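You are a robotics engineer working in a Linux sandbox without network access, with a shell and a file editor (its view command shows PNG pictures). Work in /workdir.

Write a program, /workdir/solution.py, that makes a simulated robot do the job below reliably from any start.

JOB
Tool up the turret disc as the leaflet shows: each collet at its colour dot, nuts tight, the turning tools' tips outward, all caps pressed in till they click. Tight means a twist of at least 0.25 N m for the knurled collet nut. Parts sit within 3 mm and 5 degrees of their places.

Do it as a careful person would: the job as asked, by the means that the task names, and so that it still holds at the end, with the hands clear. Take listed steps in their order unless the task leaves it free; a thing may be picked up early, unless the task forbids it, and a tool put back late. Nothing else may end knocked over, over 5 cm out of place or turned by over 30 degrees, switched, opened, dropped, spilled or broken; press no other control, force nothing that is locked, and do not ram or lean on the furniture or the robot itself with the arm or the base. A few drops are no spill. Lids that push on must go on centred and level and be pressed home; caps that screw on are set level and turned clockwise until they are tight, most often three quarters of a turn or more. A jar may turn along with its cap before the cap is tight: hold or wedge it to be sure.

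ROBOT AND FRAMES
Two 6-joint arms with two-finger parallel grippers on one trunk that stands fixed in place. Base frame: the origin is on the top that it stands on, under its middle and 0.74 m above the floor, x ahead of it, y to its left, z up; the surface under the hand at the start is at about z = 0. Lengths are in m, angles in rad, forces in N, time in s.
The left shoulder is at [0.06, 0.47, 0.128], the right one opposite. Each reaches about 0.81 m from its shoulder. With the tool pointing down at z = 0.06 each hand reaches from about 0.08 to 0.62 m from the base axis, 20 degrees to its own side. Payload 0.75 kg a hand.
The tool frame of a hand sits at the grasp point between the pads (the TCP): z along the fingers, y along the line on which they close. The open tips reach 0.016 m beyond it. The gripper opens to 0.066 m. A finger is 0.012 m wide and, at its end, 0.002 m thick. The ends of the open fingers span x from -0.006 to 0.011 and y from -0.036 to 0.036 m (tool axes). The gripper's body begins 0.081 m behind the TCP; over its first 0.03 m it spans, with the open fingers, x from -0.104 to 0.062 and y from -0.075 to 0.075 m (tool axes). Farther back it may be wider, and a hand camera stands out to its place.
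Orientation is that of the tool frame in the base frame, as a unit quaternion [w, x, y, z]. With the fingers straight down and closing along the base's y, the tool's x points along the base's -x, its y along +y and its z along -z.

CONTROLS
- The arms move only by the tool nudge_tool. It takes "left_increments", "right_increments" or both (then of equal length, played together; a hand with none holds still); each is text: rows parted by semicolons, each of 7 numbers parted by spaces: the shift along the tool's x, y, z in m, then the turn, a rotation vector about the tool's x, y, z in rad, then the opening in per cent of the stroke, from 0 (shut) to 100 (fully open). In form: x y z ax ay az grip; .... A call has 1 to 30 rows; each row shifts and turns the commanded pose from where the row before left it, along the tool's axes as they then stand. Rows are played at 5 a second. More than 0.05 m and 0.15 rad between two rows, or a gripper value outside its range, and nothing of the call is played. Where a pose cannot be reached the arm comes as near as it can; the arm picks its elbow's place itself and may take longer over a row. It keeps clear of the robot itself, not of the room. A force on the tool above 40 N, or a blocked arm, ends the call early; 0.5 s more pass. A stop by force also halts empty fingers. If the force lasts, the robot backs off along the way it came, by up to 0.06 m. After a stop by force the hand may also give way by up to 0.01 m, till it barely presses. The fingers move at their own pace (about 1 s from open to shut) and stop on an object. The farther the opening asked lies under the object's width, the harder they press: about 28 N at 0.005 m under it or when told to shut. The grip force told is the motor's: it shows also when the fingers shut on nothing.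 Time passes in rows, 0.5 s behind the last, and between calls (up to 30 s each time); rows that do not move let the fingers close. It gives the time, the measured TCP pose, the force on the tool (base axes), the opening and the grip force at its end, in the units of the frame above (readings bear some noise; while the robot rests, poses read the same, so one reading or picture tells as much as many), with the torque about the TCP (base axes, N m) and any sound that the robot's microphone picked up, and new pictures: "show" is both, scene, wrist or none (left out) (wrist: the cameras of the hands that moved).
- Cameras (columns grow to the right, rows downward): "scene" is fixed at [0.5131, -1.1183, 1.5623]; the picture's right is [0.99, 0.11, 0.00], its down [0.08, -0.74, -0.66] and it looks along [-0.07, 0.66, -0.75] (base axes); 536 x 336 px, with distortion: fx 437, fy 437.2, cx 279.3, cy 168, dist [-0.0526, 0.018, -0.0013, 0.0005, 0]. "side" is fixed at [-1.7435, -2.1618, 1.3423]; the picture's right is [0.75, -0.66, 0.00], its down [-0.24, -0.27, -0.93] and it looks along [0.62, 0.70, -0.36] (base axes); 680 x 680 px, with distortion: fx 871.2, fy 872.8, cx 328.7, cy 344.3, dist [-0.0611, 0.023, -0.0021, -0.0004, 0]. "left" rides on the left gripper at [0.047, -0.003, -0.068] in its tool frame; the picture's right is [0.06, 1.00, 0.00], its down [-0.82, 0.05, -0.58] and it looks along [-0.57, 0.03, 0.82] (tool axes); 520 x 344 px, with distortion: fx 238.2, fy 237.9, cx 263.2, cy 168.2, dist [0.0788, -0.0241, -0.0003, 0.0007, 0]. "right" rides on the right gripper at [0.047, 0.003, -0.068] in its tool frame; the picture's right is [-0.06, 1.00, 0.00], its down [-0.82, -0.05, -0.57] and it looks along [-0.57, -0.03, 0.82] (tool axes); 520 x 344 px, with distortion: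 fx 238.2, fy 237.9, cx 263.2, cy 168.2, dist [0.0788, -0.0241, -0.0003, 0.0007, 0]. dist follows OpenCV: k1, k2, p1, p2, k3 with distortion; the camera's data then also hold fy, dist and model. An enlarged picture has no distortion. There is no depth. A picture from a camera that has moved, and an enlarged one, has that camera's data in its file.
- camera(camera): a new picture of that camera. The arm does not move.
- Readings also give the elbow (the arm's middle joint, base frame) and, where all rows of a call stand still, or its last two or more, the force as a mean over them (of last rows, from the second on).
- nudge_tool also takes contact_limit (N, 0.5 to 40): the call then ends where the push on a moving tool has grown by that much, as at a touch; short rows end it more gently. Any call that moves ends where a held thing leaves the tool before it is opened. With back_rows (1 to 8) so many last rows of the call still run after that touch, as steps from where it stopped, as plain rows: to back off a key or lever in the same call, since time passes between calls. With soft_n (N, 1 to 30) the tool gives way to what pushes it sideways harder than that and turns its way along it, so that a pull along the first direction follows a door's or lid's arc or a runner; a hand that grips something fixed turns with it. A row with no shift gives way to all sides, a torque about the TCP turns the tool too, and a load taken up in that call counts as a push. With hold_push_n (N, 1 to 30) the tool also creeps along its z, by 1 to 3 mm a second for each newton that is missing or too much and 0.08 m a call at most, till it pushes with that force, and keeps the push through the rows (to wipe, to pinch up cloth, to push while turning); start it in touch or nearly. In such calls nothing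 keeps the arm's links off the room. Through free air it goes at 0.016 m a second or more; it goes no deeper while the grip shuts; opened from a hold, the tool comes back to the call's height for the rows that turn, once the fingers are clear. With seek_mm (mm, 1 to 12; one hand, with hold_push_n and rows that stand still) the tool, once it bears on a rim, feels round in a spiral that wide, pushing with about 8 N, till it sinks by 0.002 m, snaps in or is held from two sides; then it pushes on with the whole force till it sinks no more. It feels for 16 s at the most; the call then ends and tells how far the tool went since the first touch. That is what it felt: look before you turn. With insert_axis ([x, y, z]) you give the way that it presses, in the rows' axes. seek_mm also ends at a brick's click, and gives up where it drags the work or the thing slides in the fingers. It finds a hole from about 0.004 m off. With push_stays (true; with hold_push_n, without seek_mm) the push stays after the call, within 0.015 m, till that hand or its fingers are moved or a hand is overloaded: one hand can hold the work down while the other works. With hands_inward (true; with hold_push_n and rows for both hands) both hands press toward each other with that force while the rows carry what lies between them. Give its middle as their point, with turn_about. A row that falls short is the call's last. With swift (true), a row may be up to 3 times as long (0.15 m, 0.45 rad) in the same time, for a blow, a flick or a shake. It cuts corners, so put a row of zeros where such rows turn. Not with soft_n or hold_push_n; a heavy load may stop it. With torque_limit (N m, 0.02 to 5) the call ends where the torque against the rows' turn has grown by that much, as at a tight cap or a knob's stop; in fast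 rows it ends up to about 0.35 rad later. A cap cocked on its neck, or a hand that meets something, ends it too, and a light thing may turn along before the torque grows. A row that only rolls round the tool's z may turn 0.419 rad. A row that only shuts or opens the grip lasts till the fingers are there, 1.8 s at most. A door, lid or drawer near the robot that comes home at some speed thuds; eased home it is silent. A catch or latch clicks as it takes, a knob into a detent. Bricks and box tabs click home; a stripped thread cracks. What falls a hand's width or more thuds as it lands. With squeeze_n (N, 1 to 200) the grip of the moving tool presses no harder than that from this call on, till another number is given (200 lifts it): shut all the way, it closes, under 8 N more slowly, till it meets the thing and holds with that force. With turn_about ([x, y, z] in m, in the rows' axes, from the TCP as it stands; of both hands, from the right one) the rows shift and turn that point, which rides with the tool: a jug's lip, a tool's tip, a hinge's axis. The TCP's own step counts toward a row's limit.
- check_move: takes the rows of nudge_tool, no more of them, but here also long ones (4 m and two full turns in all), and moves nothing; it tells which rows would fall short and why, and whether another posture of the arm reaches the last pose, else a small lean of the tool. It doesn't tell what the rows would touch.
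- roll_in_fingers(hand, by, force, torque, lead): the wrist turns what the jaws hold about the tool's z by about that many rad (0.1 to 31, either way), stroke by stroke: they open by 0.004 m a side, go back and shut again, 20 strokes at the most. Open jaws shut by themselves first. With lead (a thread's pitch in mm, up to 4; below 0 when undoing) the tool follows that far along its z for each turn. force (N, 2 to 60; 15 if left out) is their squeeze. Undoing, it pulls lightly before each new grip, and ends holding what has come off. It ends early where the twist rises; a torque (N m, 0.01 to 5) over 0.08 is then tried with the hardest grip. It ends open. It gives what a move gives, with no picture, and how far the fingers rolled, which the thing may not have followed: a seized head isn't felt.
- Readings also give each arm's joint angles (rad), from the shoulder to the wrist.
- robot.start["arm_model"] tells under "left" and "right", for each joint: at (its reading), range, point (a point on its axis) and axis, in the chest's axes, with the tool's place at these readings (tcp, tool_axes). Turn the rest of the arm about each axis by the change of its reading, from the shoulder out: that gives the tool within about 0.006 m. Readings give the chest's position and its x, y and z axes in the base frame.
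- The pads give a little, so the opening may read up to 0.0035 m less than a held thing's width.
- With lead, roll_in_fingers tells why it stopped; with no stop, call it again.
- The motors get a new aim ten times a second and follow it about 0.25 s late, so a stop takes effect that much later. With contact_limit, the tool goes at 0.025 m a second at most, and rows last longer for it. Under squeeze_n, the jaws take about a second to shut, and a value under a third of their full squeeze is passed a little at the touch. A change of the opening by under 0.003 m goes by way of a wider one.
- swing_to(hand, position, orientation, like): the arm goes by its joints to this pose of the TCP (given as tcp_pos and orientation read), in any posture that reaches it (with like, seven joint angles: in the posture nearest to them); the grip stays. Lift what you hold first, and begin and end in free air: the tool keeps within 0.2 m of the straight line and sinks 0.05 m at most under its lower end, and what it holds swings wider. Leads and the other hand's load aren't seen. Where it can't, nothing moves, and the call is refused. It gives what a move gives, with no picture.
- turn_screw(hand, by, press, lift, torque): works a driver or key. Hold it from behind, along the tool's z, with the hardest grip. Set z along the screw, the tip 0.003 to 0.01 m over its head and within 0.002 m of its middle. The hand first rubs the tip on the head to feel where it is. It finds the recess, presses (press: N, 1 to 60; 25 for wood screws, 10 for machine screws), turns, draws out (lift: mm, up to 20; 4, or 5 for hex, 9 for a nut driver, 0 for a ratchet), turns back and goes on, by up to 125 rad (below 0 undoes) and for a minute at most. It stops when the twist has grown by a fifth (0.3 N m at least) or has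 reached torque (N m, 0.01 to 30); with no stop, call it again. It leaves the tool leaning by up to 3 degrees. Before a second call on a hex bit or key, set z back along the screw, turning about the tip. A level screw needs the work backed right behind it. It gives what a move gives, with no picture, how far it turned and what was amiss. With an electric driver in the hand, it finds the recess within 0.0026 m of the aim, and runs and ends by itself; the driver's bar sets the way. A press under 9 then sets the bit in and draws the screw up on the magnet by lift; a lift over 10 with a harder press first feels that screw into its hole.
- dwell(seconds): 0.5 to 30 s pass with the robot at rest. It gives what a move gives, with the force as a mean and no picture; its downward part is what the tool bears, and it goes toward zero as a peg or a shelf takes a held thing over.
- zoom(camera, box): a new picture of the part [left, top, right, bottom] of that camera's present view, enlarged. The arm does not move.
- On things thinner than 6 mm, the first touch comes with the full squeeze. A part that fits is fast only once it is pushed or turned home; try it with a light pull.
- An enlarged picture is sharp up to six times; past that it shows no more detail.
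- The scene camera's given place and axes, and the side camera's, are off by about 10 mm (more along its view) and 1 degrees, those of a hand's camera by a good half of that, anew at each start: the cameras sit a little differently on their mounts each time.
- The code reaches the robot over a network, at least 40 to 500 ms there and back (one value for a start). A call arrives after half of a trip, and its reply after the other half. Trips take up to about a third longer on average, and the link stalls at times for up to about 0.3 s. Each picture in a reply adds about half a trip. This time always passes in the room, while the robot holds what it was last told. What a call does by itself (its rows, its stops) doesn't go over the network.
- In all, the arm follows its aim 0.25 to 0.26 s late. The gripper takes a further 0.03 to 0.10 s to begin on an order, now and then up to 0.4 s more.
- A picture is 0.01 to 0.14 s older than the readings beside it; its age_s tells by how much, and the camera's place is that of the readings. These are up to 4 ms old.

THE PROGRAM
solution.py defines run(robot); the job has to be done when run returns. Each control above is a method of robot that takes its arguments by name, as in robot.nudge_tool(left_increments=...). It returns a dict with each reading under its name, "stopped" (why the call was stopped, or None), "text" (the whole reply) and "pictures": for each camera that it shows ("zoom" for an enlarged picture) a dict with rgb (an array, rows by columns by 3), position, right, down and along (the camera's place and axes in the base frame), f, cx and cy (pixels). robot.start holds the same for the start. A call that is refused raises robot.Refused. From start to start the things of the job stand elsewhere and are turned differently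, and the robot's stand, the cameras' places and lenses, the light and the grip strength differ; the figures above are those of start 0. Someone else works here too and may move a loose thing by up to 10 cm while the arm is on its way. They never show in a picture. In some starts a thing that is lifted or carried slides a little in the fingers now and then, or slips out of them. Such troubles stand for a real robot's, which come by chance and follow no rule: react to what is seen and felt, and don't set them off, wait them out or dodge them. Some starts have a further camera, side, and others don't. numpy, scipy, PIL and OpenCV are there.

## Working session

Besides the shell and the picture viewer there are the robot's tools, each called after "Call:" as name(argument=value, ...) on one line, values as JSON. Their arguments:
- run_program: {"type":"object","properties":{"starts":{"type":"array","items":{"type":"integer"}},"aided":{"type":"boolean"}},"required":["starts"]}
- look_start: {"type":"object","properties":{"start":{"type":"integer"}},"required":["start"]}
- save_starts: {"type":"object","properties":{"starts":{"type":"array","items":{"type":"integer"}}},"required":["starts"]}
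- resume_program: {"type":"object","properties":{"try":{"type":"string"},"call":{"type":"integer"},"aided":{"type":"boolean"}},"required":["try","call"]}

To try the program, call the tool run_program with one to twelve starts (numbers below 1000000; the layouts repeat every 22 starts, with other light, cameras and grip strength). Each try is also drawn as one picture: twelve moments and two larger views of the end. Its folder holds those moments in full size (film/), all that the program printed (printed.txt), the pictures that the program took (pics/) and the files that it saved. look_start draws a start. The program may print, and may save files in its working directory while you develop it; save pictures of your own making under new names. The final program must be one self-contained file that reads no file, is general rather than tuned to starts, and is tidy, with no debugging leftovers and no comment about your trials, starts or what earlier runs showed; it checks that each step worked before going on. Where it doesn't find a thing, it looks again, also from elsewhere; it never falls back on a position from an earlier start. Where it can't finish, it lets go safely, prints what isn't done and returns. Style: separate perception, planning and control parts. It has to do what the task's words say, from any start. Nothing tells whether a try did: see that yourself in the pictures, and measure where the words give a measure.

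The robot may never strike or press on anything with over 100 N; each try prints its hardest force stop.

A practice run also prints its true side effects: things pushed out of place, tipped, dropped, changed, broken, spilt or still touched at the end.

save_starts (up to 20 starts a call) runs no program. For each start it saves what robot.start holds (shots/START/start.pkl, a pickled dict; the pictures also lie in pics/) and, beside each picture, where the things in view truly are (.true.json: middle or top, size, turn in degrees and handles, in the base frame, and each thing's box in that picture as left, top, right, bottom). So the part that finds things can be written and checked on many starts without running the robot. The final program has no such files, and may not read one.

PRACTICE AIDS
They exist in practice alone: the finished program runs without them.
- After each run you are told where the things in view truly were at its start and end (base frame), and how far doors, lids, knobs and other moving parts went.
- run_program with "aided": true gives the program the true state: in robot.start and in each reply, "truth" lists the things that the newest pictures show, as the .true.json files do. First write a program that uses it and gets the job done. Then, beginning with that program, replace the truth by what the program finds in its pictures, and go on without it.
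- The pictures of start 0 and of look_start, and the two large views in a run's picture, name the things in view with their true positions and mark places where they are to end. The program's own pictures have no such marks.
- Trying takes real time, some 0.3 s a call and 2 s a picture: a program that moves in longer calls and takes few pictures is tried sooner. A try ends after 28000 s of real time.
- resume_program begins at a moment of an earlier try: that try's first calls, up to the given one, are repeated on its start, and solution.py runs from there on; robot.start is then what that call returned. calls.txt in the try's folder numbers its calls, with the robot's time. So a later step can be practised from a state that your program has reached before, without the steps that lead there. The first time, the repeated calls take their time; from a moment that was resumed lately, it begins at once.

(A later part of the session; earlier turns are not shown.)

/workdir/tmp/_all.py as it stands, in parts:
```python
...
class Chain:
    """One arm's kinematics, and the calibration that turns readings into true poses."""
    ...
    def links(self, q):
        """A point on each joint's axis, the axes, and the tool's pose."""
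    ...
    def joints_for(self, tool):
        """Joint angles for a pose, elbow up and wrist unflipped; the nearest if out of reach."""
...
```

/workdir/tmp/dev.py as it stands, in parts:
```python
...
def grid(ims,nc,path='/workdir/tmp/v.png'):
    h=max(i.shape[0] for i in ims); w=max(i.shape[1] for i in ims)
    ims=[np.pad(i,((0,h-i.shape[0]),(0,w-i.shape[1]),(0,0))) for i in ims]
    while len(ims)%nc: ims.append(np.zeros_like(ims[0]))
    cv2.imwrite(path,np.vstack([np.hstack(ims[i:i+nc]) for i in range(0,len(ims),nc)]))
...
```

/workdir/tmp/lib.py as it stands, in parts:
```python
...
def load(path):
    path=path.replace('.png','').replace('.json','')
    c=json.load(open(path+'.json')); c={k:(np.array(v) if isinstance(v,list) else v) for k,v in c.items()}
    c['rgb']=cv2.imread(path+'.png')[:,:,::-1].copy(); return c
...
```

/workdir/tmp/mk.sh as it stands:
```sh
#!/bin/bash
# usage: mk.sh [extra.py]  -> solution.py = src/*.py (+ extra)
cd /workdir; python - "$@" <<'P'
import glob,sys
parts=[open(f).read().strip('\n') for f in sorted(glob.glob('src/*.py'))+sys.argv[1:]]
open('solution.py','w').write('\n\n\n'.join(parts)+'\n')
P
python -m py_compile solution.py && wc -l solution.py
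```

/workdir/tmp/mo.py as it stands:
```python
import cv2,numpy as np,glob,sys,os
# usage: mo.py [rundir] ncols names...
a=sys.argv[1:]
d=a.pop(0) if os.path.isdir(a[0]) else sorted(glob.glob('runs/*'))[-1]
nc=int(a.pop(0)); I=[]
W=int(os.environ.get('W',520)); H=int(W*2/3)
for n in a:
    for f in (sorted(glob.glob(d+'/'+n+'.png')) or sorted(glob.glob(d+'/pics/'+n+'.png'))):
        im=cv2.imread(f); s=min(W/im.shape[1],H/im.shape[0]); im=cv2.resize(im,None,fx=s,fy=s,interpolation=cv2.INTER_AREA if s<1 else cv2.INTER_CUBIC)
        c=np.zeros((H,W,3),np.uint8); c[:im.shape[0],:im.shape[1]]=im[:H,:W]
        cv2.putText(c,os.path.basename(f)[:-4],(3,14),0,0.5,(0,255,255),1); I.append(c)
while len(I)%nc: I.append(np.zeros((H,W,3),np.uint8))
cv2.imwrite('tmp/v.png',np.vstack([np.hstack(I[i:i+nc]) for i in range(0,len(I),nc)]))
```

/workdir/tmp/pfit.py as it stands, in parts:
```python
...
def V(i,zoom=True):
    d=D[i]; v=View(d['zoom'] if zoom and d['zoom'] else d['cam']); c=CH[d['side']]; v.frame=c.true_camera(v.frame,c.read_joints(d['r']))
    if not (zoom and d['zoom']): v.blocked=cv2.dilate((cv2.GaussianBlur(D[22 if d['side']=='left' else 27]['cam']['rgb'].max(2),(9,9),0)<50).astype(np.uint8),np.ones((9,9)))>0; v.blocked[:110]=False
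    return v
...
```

```bash
cd /workdir && python - <<'E'
exec(open('tmp/dev.py').read())
for st in (0,1):
    L=pickle.load(open('runs/014_start%d/log.pkl'%st,'rb')); q0=L[0]['cmd']; print(q0)
    for l in L[:4]: print(l['tag'],(l['q']-q0)*1000,l['F'],l['M'])
    for j in range(6):
        M=[l for l in L if l['tag']==j]
        print(j,'cmd',' '.join('%4d'%round((l['cmd']-q0)[j]*1000) for l in M))
        print(j,'got',' '.join('%4d'%round((l['q']-q0)[j]*1000) for l in M))
        if j<3: print(j,'F  ',' '.join('%4.1f'%l['F'][[0,2,2][j]] for l in M))
        print('   others',(M[-1]['q']-q0)*1000)
E
```

```text
[-0.857  0.191  1.539 -0.011  1.161  0.046]
go [ -4.579  -4.495 -14.014   2.48   11.676  -5.827] [1.5, -2.2, 4.4] [0.17, 0.1, 0.02]
wait [ -4.579  -4.495 -10.014   2.48    9.676  -5.827] [1.5, -1.1, 3.6] [0.16, 0.09, 0.02]
wait [-4.579 -4.495 -8.014  2.48   9.676 -5.827] [0.9, -0.8, 3.8] [0.22, 0.1, 0.0]
wait [-4.579 -3.495 -8.014  1.48   9.676 -5.827] [0.1, -0.7, 3.5] [0.15, 0.07, 0.0]
0 cmd    4    8   12   16   20   24   20   16   12    8    4    0   -4   -8  -12  -16  -20  -24  -16   -8    0
0 got    0    4   11   12   16   19   17   16   14    7    4    2   -3   -5  -10  -14  -19  -23  -17   -7   -5
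0 F   -1.5 -0.2  3.0 -2.7  0.5 -1.4 -3.1 -1.4  2.2 -4.4 -1.4 -0.4 -1.8 -0.3  2.6 -0.5 -2.4 -0.3 -3.3 -1.0 -5.6
   others [-4.579 -1.495 -1.014 -2.52   6.676  5.173]
1 cmd    4    8   12   16   20   24   20   16   12    8    4    0   -4   -8  -12  -16  -20  -24  -16   -8    0
1 got   -1    3    4   15   15   15   17   17   17   17   17   15   13   10    6   -1   -3   -4   -6   -6   -4
1 F    2.2  0.1  2.5 -3.0  0.0  2.4  0.8 -1.0 -1.2 -0.6 -1.2 -0.4 -0.1  0.8 -1.4  2.4 -1.3 -2.1 -1.3 -0.9  1.4
   others [ 2.421 -4.495 -1.014 -4.52   0.676 -0.827]
2 cmd    5   10   15   20   25   30   25   20   15   10    5    0   -5  -10  -15  -20  -25  -30  -20  -10    0
2 got    4    4   11   18   18   21   23   23   21   18   13    9    2   -3  -12  -15  -15  -21  -21  -19   -8
2 F    3.7  0.6  3.1  1.8  1.8  1.8  1.7 -1.1 -3.3  0.0 -3.6 -1.4 -3.3 -0.8 -3.2 -0.7 -4.1 -3.2  0.7  1.2  2.4
   others [ 0.421  0.505 -8.014 -4.52  -0.324  1.173]
3 cmd   12   24   36   48   60   72   60   48   36   24   12    0  -12  -24  -36  -48  -60  -72  -48  -24    0
3 got    9   23   30   41   55   67   62   49   41   23   16    4  -10  -19  -33  -45  -59  -68  -54  -33   -6
   others [ 0.421  2.505 -1.014 -5.52   0.676 -0.827]
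4 cmd   12   24   36   48   60   72   60   48   36   24   12    0  -12  -24  -36  -48  -60  -72  -48  -24    0
4 got    1   19   36   43   61   62   59   50   42   33   14    3   -7  -16  -27  -39  -49  -61  -49  -34  -11
   others [  2.421   2.505  -1.014  -4.52  -11.324   6.173]
5 cmd   15   30   45   60   75   90   75   60   45   30   15    0  -15  -30  -45  -60  -75  -90  -60  -30    0
5 got   13   31   40   57   71   88   85   73   53   38   26    8   -6  -20  -34  -53  -67  -83  -60  -34   -8
   others [ 2.421  2.505  1.986  1.48  -4.324 -7.827]
[-0.858  0.191  1.539 -0.011  1.162  0.045]
go [-2.211 17.756 -9.963  4.38  11.377 -5.428] [6.9, -9.7, 1.1] [0.21, 0.04, -0.02]
wait [-2.211 16.756 -7.963  2.38   9.377 -1.428] [7.8, -8.4, 0.9] [0.21, 0.05, -0.02]
wait [-2.211 14.756 -6.963  2.38   9.377 -1.428] [5.9, -8.0, 1.4] [0.14, 0.06, -0.04]
wait [-1.211 14.756 -6.963  2.38   9.377 -1.428] [6.6, -7.4, 0.8] [0.17, 0.05, 0.03]
0 cmd    4    8   12   16   20   24   20   16   12    8    4    0   -4   -8  -12  -16  -20  -24  -16   -8    0
0 got    1    5   12   15   17   24   24   18   15   12    6    5    3   -6  -11  -13  -20  -23  -18   -4   -2
0 F    5.9  5.6  3.3  3.9  6.1  4.0  6.2  2.4  3.1  5.6  4.9  5.4  0.4  0.9 -1.6 -1.1  1.4  1.9  1.7  6.4  5.7
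   others [-2.211  9.756 -2.963 -0.62   0.377  3.572]
1 cmd    4    8   12   16   20   24   20   16   12    8    4    0   -4   -8  -12  -16  -20  -24  -16   -8    0
1 got    8    8    8    8   11   15   15   15   15   15   15   15   15   13    6    4   -1   -6   -6   -6   -6
1 F   -2.0  1.4  1.1  1.9  0.7  1.8 -0.6 -1.0 -0.8 -1.0 -2.1 -2.1 -2.3 -4.3 -1.3 -0.9  0.5 -0.8  2.2 -1.1  0.2
   others [ 2.789 -6.244  0.037 -2.62   2.377  1.572]
2 cmd    5   10   15   20   25   30   25   20   15   10    5    0   -5  -10  -15  -20  -25  -30  -20  -10    0
2 got    0    4    6   16   18   23   23   23   16   14   11    7   -3  -10  -17  -19  -22  -31  -26  -21  -12
2 F    3.3  2.9  2.3  2.6  2.4  3.7  0.6  0.3 -2.1 -0.8 -2.5 -1.8 -1.4 -3.5 -2.9 -0.1 -2.7 -3.2  3.3  2.8  0.8
   others [  2.789  -1.244 -11.963  -2.62    6.377   3.572]
3 cmd   12   24   36   48   60   72   60   48   36   24   12    0  -12  -24  -36  -48  -60  -72  -48  -24    0
3 got    8   16   28   41   49   70   65   46   41   25   14    2   -5  -26  -31  -50  -55  -75  -55  -31  -10
   others [ 4.789  0.756 -0.963 -9.62   2.377  5.572]
4 cmd   12   24   36   48   60   72   60   48   36   24   12    0  -12  -24  -36  -48  -60  -72  -48  -24    0
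4 got    6   25   30   49   60   65   67   58   41   35   14   13   -8  -15  -36  -38  -55  -64  -54  -22   -5
   others [ 0.789  0.756 -0.963 -0.62  -4.623  1.572]
5 cmd   15   30   45   60   75   90   75   60   45   30   15    0  -15  -30  -45  -60  -75  -90  -60  -30    0
5 got   11   34   41   61   70   95   79   61   49   42   27    7   -7  -15  -38  -57  -64  -82  -61  -36   -3
   others [ 0.789  0.756  4.037  1.38  -4.623 -3.428]
```

```bash
cd /workdir && python - <<'E'
exec(open('tmp/dev.py').read())
for st in (0,1):
    c=Chain(pickle.load(open('shots/%d/start.pkl'%st,'rb')),'left')
    L=pickle.load(open('runs/014_start%d/log.pkl'%st,'rb')); q0=L[0]['cmd']; print(q0)
    for l in L: l['qq']=c.joints_for(l['T'])
    print('ik-read',np.mean([l['qq']-l['q'] for l in L],0)*1000,np.std([l['qq']-l['q'] for l in L],0)*1000)
    for j in (3,5):
        M=[l for l in L if l['tag']==j]
        for k in range(6): print(j,k,' '.join('%4d'%round((l['qq']-l['cmd'])[k]*1000) for l in M))
        for k in range(3): print(j,'xyz'[k],' '.join('%4.1f'%((l['T']-c.links(l['cmd'])[2])[k,3]*1000) for l in M))
E
```

```text
[-0.857  0.191  1.539 -0.011  1.161  0.046]
ik-read [ 0.174  0.173 -0.218 -0.421 -0.861 -0.219] [0.824 0.971 1.206 1.082 1.375 1.213]
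3 0    1    1    2    2    2    2    1    3    2    2    2    2    2    1    2    2    2    2    2    1    2
3 1   -1    0   -1    1    0    1    2    1    0    1    1    1    2    1    1    1    3    2    1    1    1
3 2   -6   -8   -5   -7   -5   -7   -7   -5   -3   -5   -5   -3   -6   -4   -3   -4   -4   -3   -1   -1   -1
3 3   -1    0   -6   -6   -5   -3    3    1    5   -1    4    4    2    7    4    4    1    4   -5   -7   -6
3 4   -2    1   -5   -2   -2    3    4    2   -1   -2    0   -1    3    1   -2    1   -2   -3    1   -1   -1
3 5   -1   -1   -1    6    6    6   -1    4    1   -1   -1    2    0   -2   -1    0    0   -1    4    0    0
3 x  1.1  1.7  1.3  1.2  1.0  0.9  1.6  1.6  2.0  1.6  2.0  2.1  1.7  2.1  2.0  1.8  1.9  2.2 -0.1 -0.1  0.2
3 y -1.1 -0.9 -1.6 -1.7 -1.2 -0.7 -0.1  0.2  0.5 -0.7  0.2  0.4  0.0  0.6  0.1  0.4 -0.6 -0.0 -0.1 -0.9 -0.6
3 z  2.4  2.6  2.4  2.2  1.9  1.9  1.6  1.5  1.3  1.2  1.3  0.9  1.1  0.7  0.6  1.0  0.5  0.3 -0.0 -0.0  0.1
5 0    3    2    3    3    3    1    2    2    2    2    2    2    2    2    2    2    2    3    3    2    2
5 1    3    2    4    2    4    3    4    3    4    3    4    4    4    3    3    3    3    3    3    3    3
5 2   -1    1   -2    2    0    2    1    1   -1    1   -1   -2   -1    0    1    0    1    0    0    0    2
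5 3   -4   -3   -1   -3    1   -3   -3   -3   -5   -5   -4   -5   -5   -5   -5   -5   -5   -6   -4   -4    0
5 4  -11   -9   -2   -8    0   -3    0   -1    3    1    0    1    0   -1   -3   -2   -3   -2   -1   -4   -2
5 5   -3   -1   -4   -3   -2   -3   10   11    8    8   10    8    7    9   12    7    7    9    0   -4   -8
5 x  1.9  1.1  1.7  1.3  1.3  0.1  0.1  0.1  0.0 -0.2  0.2  0.2  0.2  0.2  0.3  0.3  0.3  0.4  0.6  0.6  0.9
5 y -1.5 -0.9  0.2 -0.4  0.7 -0.0  0.1  0.1  0.3  0.5 -0.3 -0.3 -0.3 -0.3 -0.3 -0.3 -0.3 -0.2 -0.1 -0.6  0.5
5 z -0.4 -0.8 -1.2 -1.4 -1.6 -1.9 -1.8 -1.8 -1.7 -1.7 -1.4 -1.4 -1.4 -1.4 -1.4 -1.4 -1.4 -1.4 -1.4 -1.2 -2.0
[-0.858  0.191  1.539 -0.011  1.162  0.045]
ik-read [-0.384 -0.037 -0.224  0.107 -0.637 -0.942] [0.752 0.798 1.059 1.16  1.214 1.296]
3 0    3    2    5    5    5    4    4    4    4    4    4    3    3    3    2    4    4    3    4    5    4
3 1   -1   -1    0   -1   -1    0   -1   -1    0    0    0    0    0    0   -1    0    0    0    0    0    1
3 2   -6   -5   -6   -4   -4   -5   -3   -3   -5   -4   -4   -5   -3   -3   -3   -3   -3   -2   -3   -1   -2
3 3   -4   -7   -8   -6  -10    0    5   -1    4    2    3    3    8   -1    6   -3    4   -2   -8   -9  -10
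3 4   -1    3    3    1    3    3    1    0    2    7    1    4    2    0    0    0    1   -1    0   -3    3
3 5    2    1    3    3    3   -4   -3   -3   -3   -2   -1   -1   -3   -4   -4    1    0    4    4    3    3
3 x  1.3  0.4  1.2  1.2  0.6  1.7  2.6  1.8  2.6  1.4  2.4  1.8  2.6  1.5  2.1  1.4  2.4  1.4  0.8  1.0 -0.1
3 y -0.7 -0.6  0.1  0.2  0.1  0.5  1.4  0.8  1.2  1.8  1.0  1.0  1.8  0.2  0.9  0.3  1.0  0.3 -0.3 -0.2 -0.1
3 z  2.3  2.0  2.0  1.7  1.6  1.7  1.5  1.5  1.6  1.1  1.6  1.3  1.1  1.1  1.2  1.1  1.0  0.9  0.8  0.5  0.3
5 0    0    1    1    1    1    1    1    2    2    2    2    2    1    3    3    2    3    3    2    1    0
5 1    1    0    0    1    1    0    0    0    0    0    0    2    0    0    1    1   -1    1    1    0    1
5 2   -2    0    4    2    2    4    4    4    4    3    4    0    2    3    1    1    3    1    1    3    3
5 3    0   -5   -1   -3    0   -5   -3   -1    1    0   -2    0    3   -4   -2    2   -1   -3   -1    0    1
5 4    0   -2   -6   -2   -3   -4   -4   -4   -4    2    0    1   -1   -3    0    0   -2    2   -1   -7   -5
5 5   -7    3   -6   -1   -6    2    2    2    5   11   11    7    5   13    5    1   10    8   -3   -8   -3
5 x  0.4 -0.1  0.4 -0.1  0.3 -0.3  0.0  0.5  0.6 -0.1 -0.1  0.4  0.7  0.3  0.6  0.9  0.5  0.4  0.7  0.9  0.5
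5 y -0.2 -0.4 -0.0 -0.1  0.2 -0.0  0.3  0.7  0.8  1.4  1.1  0.7  1.0  0.4  0.8  1.1  1.0  0.9  0.5 -0.1  0.1
5 z  0.3  0.1 -1.0 -1.0 -1.1 -1.0 -1.0 -1.1 -1.1 -1.3 -1.2 -0.9 -0.9 -0.8 -0.8 -0.8 -0.8 -0.8 -0.6 -0.7 -1.2
```

```bash
cd /workdir
python - <<'E'
exec(open('tmp/dev.py').read())
D=pickle.load(open('runs/013_start123/survey.pkl','rb'))
ims=[cv2.resize(d['cam']['rgb'][::-1,::-1,::-1],None,fx=0.75,fy=0.75,interpolation=cv2.INTER_AREA) for d in D['data']]
ims=[cv2.resize(d['cam']['rgb'][:,:,::-1],None,fx=0.75,fy=0.75,interpolation=cv2.INTER_AREA) for d in D['data']]
grid(ims,4)
E
cat tmp/discfit.py | head -40; ls runs/010* runs/011* | head -30; python -c "
import cv2,glob
for f in sorted(glob.glob('/workdir/runs/01[01]*/pics/*zoom*.png'))[:40:5]: print(f,cv2.imread(f).shape)"
```

```text
exec(open('/workdir/tmp/dev.py').read())
names='Rs rh hub hh out rd dot rc'.split()
par=np.array([95,9.5,71.5,6,125,42,9,18.5])
def disc(par):
    Rs,rh,hub,hh,out,rd,dot,rc=par
    s=Shape(3.0)
    s.outline(regular(8,out),0); s.outline(regular(8,hub),hh)
    s.solid([(*c,z) for c in regular(8,hub) for z in (0,hh)])
    for k in range(8):
        a=k*45*DEG; s.circle(rh,0,(Rs*math.cos(a),Rs*math.sin(a)))
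        if k in(1,3,6): s.circle(dot,hh,(rd*math.cos(a),rd*math.sin(a)),weight=2)
    s.circle(rc,hh)
    return s
def fingermask(views):
    m=np.max([cv2.GaussianBlur(v.rgb.max(2),(5,5),0) for v in views],0)<75
    return cv2.dilate(m.astype(np.uint8),np.ones((7,7)))>0
def dots(view):
    hsv=cv2.cvtColor(view.rgb,cv2.COLOR_RGB2HSV); h,s,v=[hsv[...,i].astype(int) for i in range(3)]
    M=[((h<7)|(h>172))&(s>120)&(v>50),(h>17)&(h<33)&(s>130)&(v>60),(h>58)&(h<78)&(s>110)&(v>40)]
    return [cv2.connectedComponentsWithStats(m.astype(np.uint8)) for m in M]
def gn(view,shape,T,reaches,prior=None):
    for reach in reaches:
        P,N,F,w,w0=match_edges(view,shape,T,reach)
        for it in range(3):
            f=lambda x:((view.project(apply(T@twist(x),P))-F)*N).sum(1)
            r=f(np.zeros(6)); J=np.column_stack([(f(e*1e-5)-r)/1e-5 for e in np.eye(6)])
            ww=w/(1+(r/(0.3*reach))**2)**2
            H=J.T@(J*ww[:,None])+np.diag([1e4]*3+[1e2]*3)*(30 if reach>4 else 0.1)
            T=T@twist(-np.linalg.solve(H,J.T@(ww*r)))
    return T,(w*(abs(r)<1)).sum()/max(w0.sum(),1),len(P),H
if __name__=='__main__':
    S=disc(par); W=pose((0.373,0.11,0.055))@turn(UP,178*DEG)
    allv=[]
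    for st in (0,22,44):
        D=pickle.load(open(f'runs/009_start{st}/cal.pkl','rb'))['data']
        for side in('left','right'):
            dd=[d for d in D if d['side']==side]; V=[View(d['cam']) for d in dd]
            fm=fingermask(V)
            if side=='right': fm=fm&(cv2.dilate(fml.astype(np.uint8),np.ones((61,61)))>0)
            else: fml=fm
runs/010_start44:
calls.txt
film
film.png
parts.pkl
pics
printed.txt
solution.py

runs/011_start44:
calls.txt
film
film.png
hand.pkl
pics
printed.txt
solution.py
/workdir/runs/010_start44/pics/006_zoom.png (347, 520, 3)
/workdir/runs/010_start44/pics/026_zoom.png (347, 520, 3)
/workdir/runs/010_start44/pics/046_zoom.png (347, 520, 3)
/workdir/runs/010_start44/pics/077_zoom.png (347, 520, 3)
/workdir/runs/010_start44/pics/094_zoom.png (347, 520, 3)
/workdir/runs/010_start44/pics/109_zoom.png (347, 520, 3)
/workdir/runs/010_start44/pics/135_zoom.png (347, 520, 3)
/workdir/runs/010_start44/pics/153_zoom.png (347, 520, 3)
```

View /workdir/tmp/v.png

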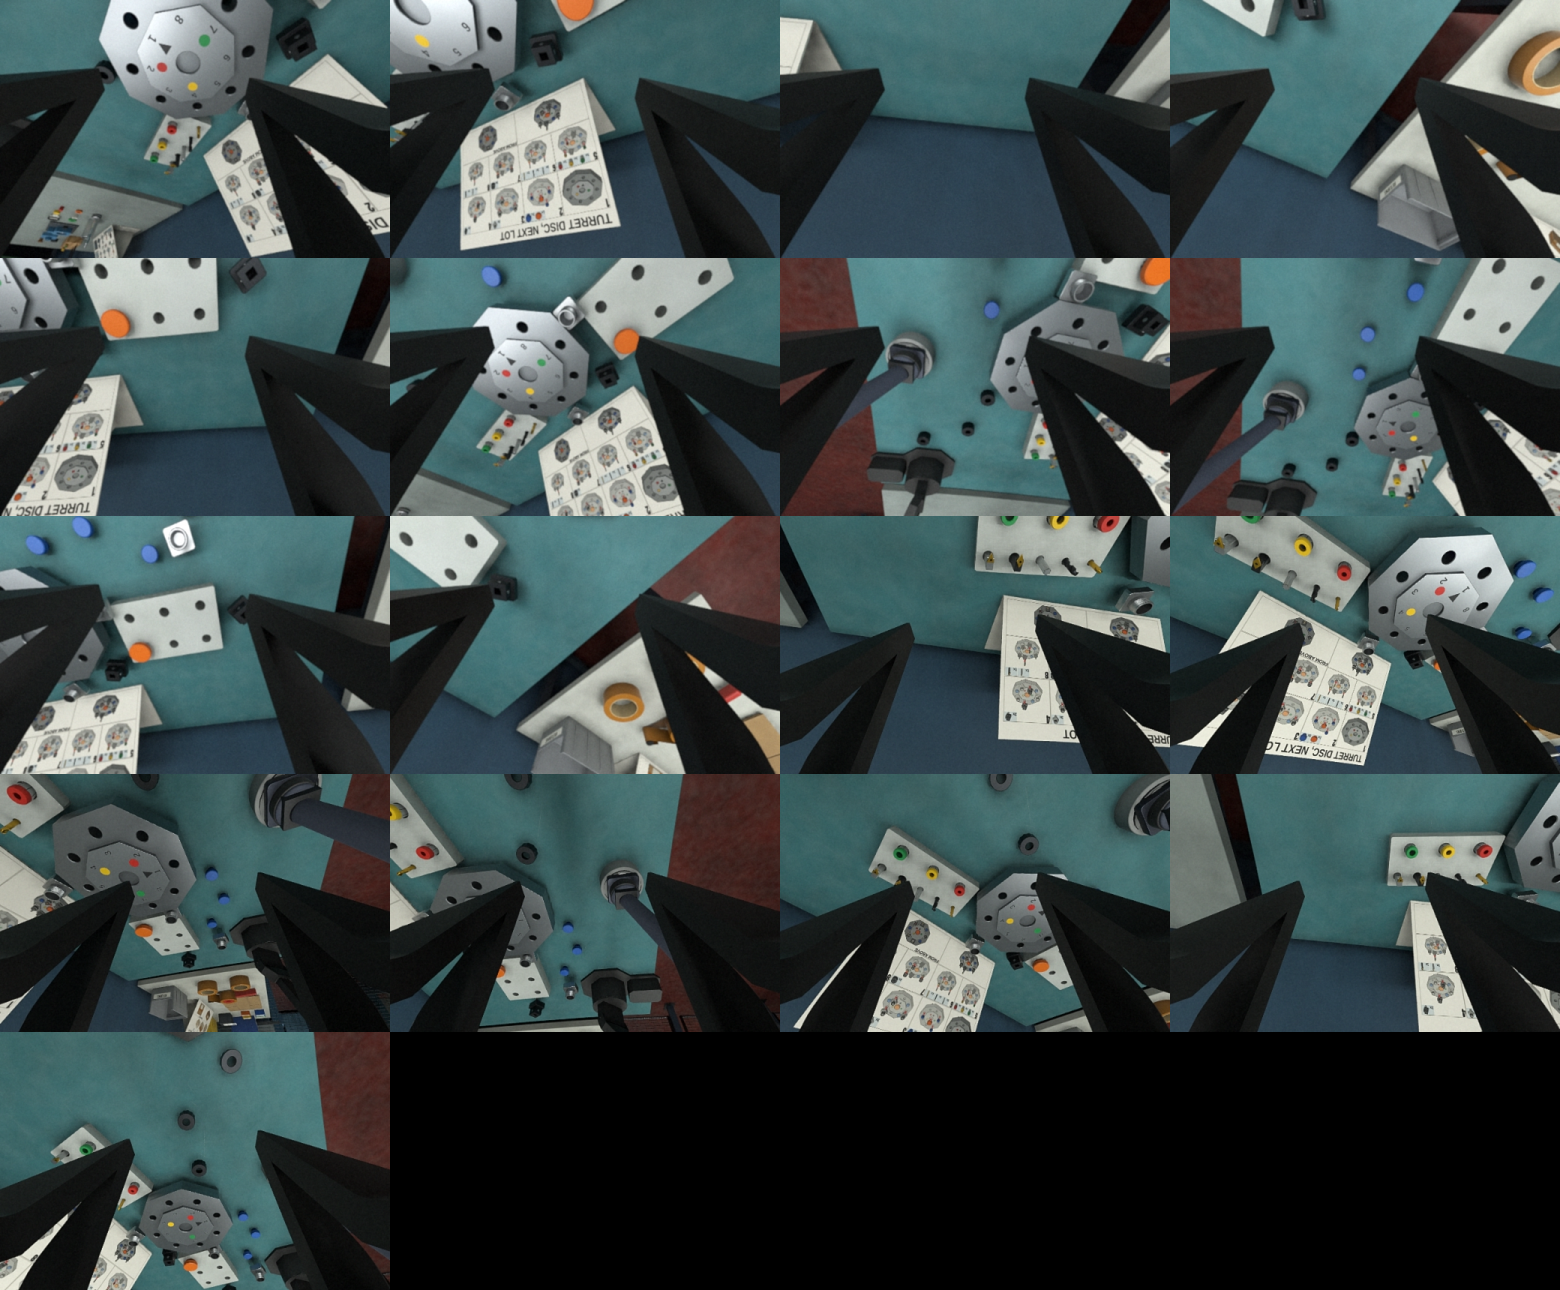

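```bash
cd /workdir && python - <<'E'
exec(open('tmp/dev.py').read())
D=pickle.load(open('runs/013_start123/survey.pkl','rb'))
P=pickle.load(open('runs/010_start44/parts.pkl','rb'))
print(type(P),len(P)); d=P[0] if isinstance(P,list) else P
print(d.keys() if hasattr(d,'keys') else d)
E
cat tmp/pfit.py; W=390 python tmp/mo.py runs/010_start44 5 '*zoom*' ; python -c "
import cv2; im=cv2.imread('/workdir/tmp/v.png'); print(im.shape)"
```

```text
<class 'list'> 48
dict_keys(['name', 'aim', 'side', 'cam', 'zoom', 'r'])
exec(open('/workdir/tmp/dev.py').read())
start=pickle.load(open('shots/0/start.pkl','rb')); E=pickle.load(open('tmp/err44.pkl','rb'))
CH={s:Chain(start,s) for s in E}
E["left"][0]=0.2*DEG
for s in E: CH[s].errors=E[s]
D=pickle.load(open('tmp/parts.pkl','rb'))
def V(i,zoom=True):
    d=D[i]; v=View(d['zoom'] if zoom and d['zoom'] else d['cam']); c=CH[d['side']]; v.frame=c.true_camera(v.frame,c.read_joints(d['r']))
    if not (zoom and d['zoom']): v.blocked=cv2.dilate((cv2.GaussianBlur(D[22 if d['side']=='left' else 27]['cam']['rgb'].max(2),(9,9),0)<50).astype(np.uint8),np.ones((9,9)))>0; v.blocked[:110]=False
    return v
def O(*I,zoom=True): return [dict(v=V(i,zoom)) for i in I]
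RE=[8,8,6,6,5,5,4,4,3,3,2,2,2]
def ch(rs,z1,z2,h,c,rn,top,rb):
    s=Shape(1.5).lathe([(rs,0),(rs,z1)]).prism(rectangle(h,h,c),z1,z2).lathe([(rn,z2),(rn,top)]); return s.circle(rb,top)
def th(rs,z1,z2,h,c,b,top,m):
    s=Shape(1.5).lathe([(rs,0),(rs,z1)]).prism(rectangle(h,h,c),z1,z2).prism(rectangle(b,b),z2,top); return s.outline(rectangle(m,m),top)
def cap(rs,z1,r,top,c):
    return Shape(1.).lathe([(rs,0),(rs,z1)]).lathe([(r,z1),(r,top-c),(r-c,top)])
def nut(r,top,rh): return Shape(1.).lathe([(r,0),(r,top)]).circle(rh,top)
if __name__=='__main__':
    ims=[]
    p,W,im=fit_model(ch,[9,30,48,23,3,16,74,13],pose((.226,.214,0))@turn(UP,-161*DEG),O(0,1,2,3,4),RE,'rs z1 z2 h c rn top rb'.split(),fixed=['top']); ims+=[im[2],im[4]]
    W0=pose((.215,.288,.023))@turn(UP,52*DEG)@turn(Y_AXIS,-90*DEG)@shift(z=-0.037)
    p,W,im=fit_model(ch,p,W0,O(0,1,2,3,4),RE,'rs z1 z2 h c rn top rb'.split(),fixed=['top']); ims+=[im[0]]
    p,W,im=fit_model(th,[9,30,48,23,3,16,74,7.5],pose((.532,.228,0))@turn(UP,-162*DEG),O(8,9,10),RE,'rs z1 z2 h c b top m'.split(),fixed=['top']); ims+=[im[1]]
    p,W,im=fit_model(cap,[9.5,13,16,24,1.5],pose((.126,.239,0)),O(5,6,7),[12,10]+RE,'rs z1 r top c'.split(),fixed=['top']); ims+=[im[2]]
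    p,W,im=fit_model(nut,[21,26,9],pose((.293,-.125,0)),O(46,47),[12,10]+RE,'r top rh'.split(),fixed=['top']); ims+=[im[1]]
    grid(ims,3)
(2340, 1950, 3)
```

```bash
cd /workdir && python - <<'E'
exec(open('tmp/pfit.py').read().split("if __name__")[0])
print([(i,d['name']) for i,d in enumerate(D)])
I=[2,4,6,9,12,14,16,18,20,24,29,31,33,35,37,39,41,43,45,47]
ims=[]
for i in I:
    im=cv2.resize(V(i).rgb[:,:,::-1],(390,260),interpolation=cv2.INTER_AREA); cv2.putText(im,str(i),(3,14),0,0.5,(0,255,255),1); ims.append(im)
grid(ims,4)
E
```

```text
[(0, 'holders'), (1, 'holders'), (2, 'holders'), (3, 'holders'), (4, 'holders'), (5, 'cap'), (6, 'cap'), (7, 'cap'), (8, 'turning'), (9, 'turning'), (10, 'turning'), (11, 'plate'), (12, 'plate'), (13, 'plate'), (14, 'plate'), (15, 'orange'), (16, 'orange'), (17, 'orange'), (18, 'hole'), (19, 'hole'), (20, 'centre'), (21, 'centre'), (22, 'fingers'), (23, 'fingers'), (24, 'fingers'), (25, 'fingers'), (26, 'fingers'), (27, 'fingers'), (28, 'fingers'), (29, 'fingers'), (30, 'fingers'), (31, 'fingers'), (32, 'rack'), (33, 'rack'), (34, 'rack'), (35, 'red'), (36, 'red'), (37, 'green'), (38, 'green'), (39, 'drills'), (40, 'drills'), (41, 'tools'), (42, 'tools'), (43, 'tools'), (44, 'tools'), (45, 'tools'), (46, 'nut'), (47, 'nut')]
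```

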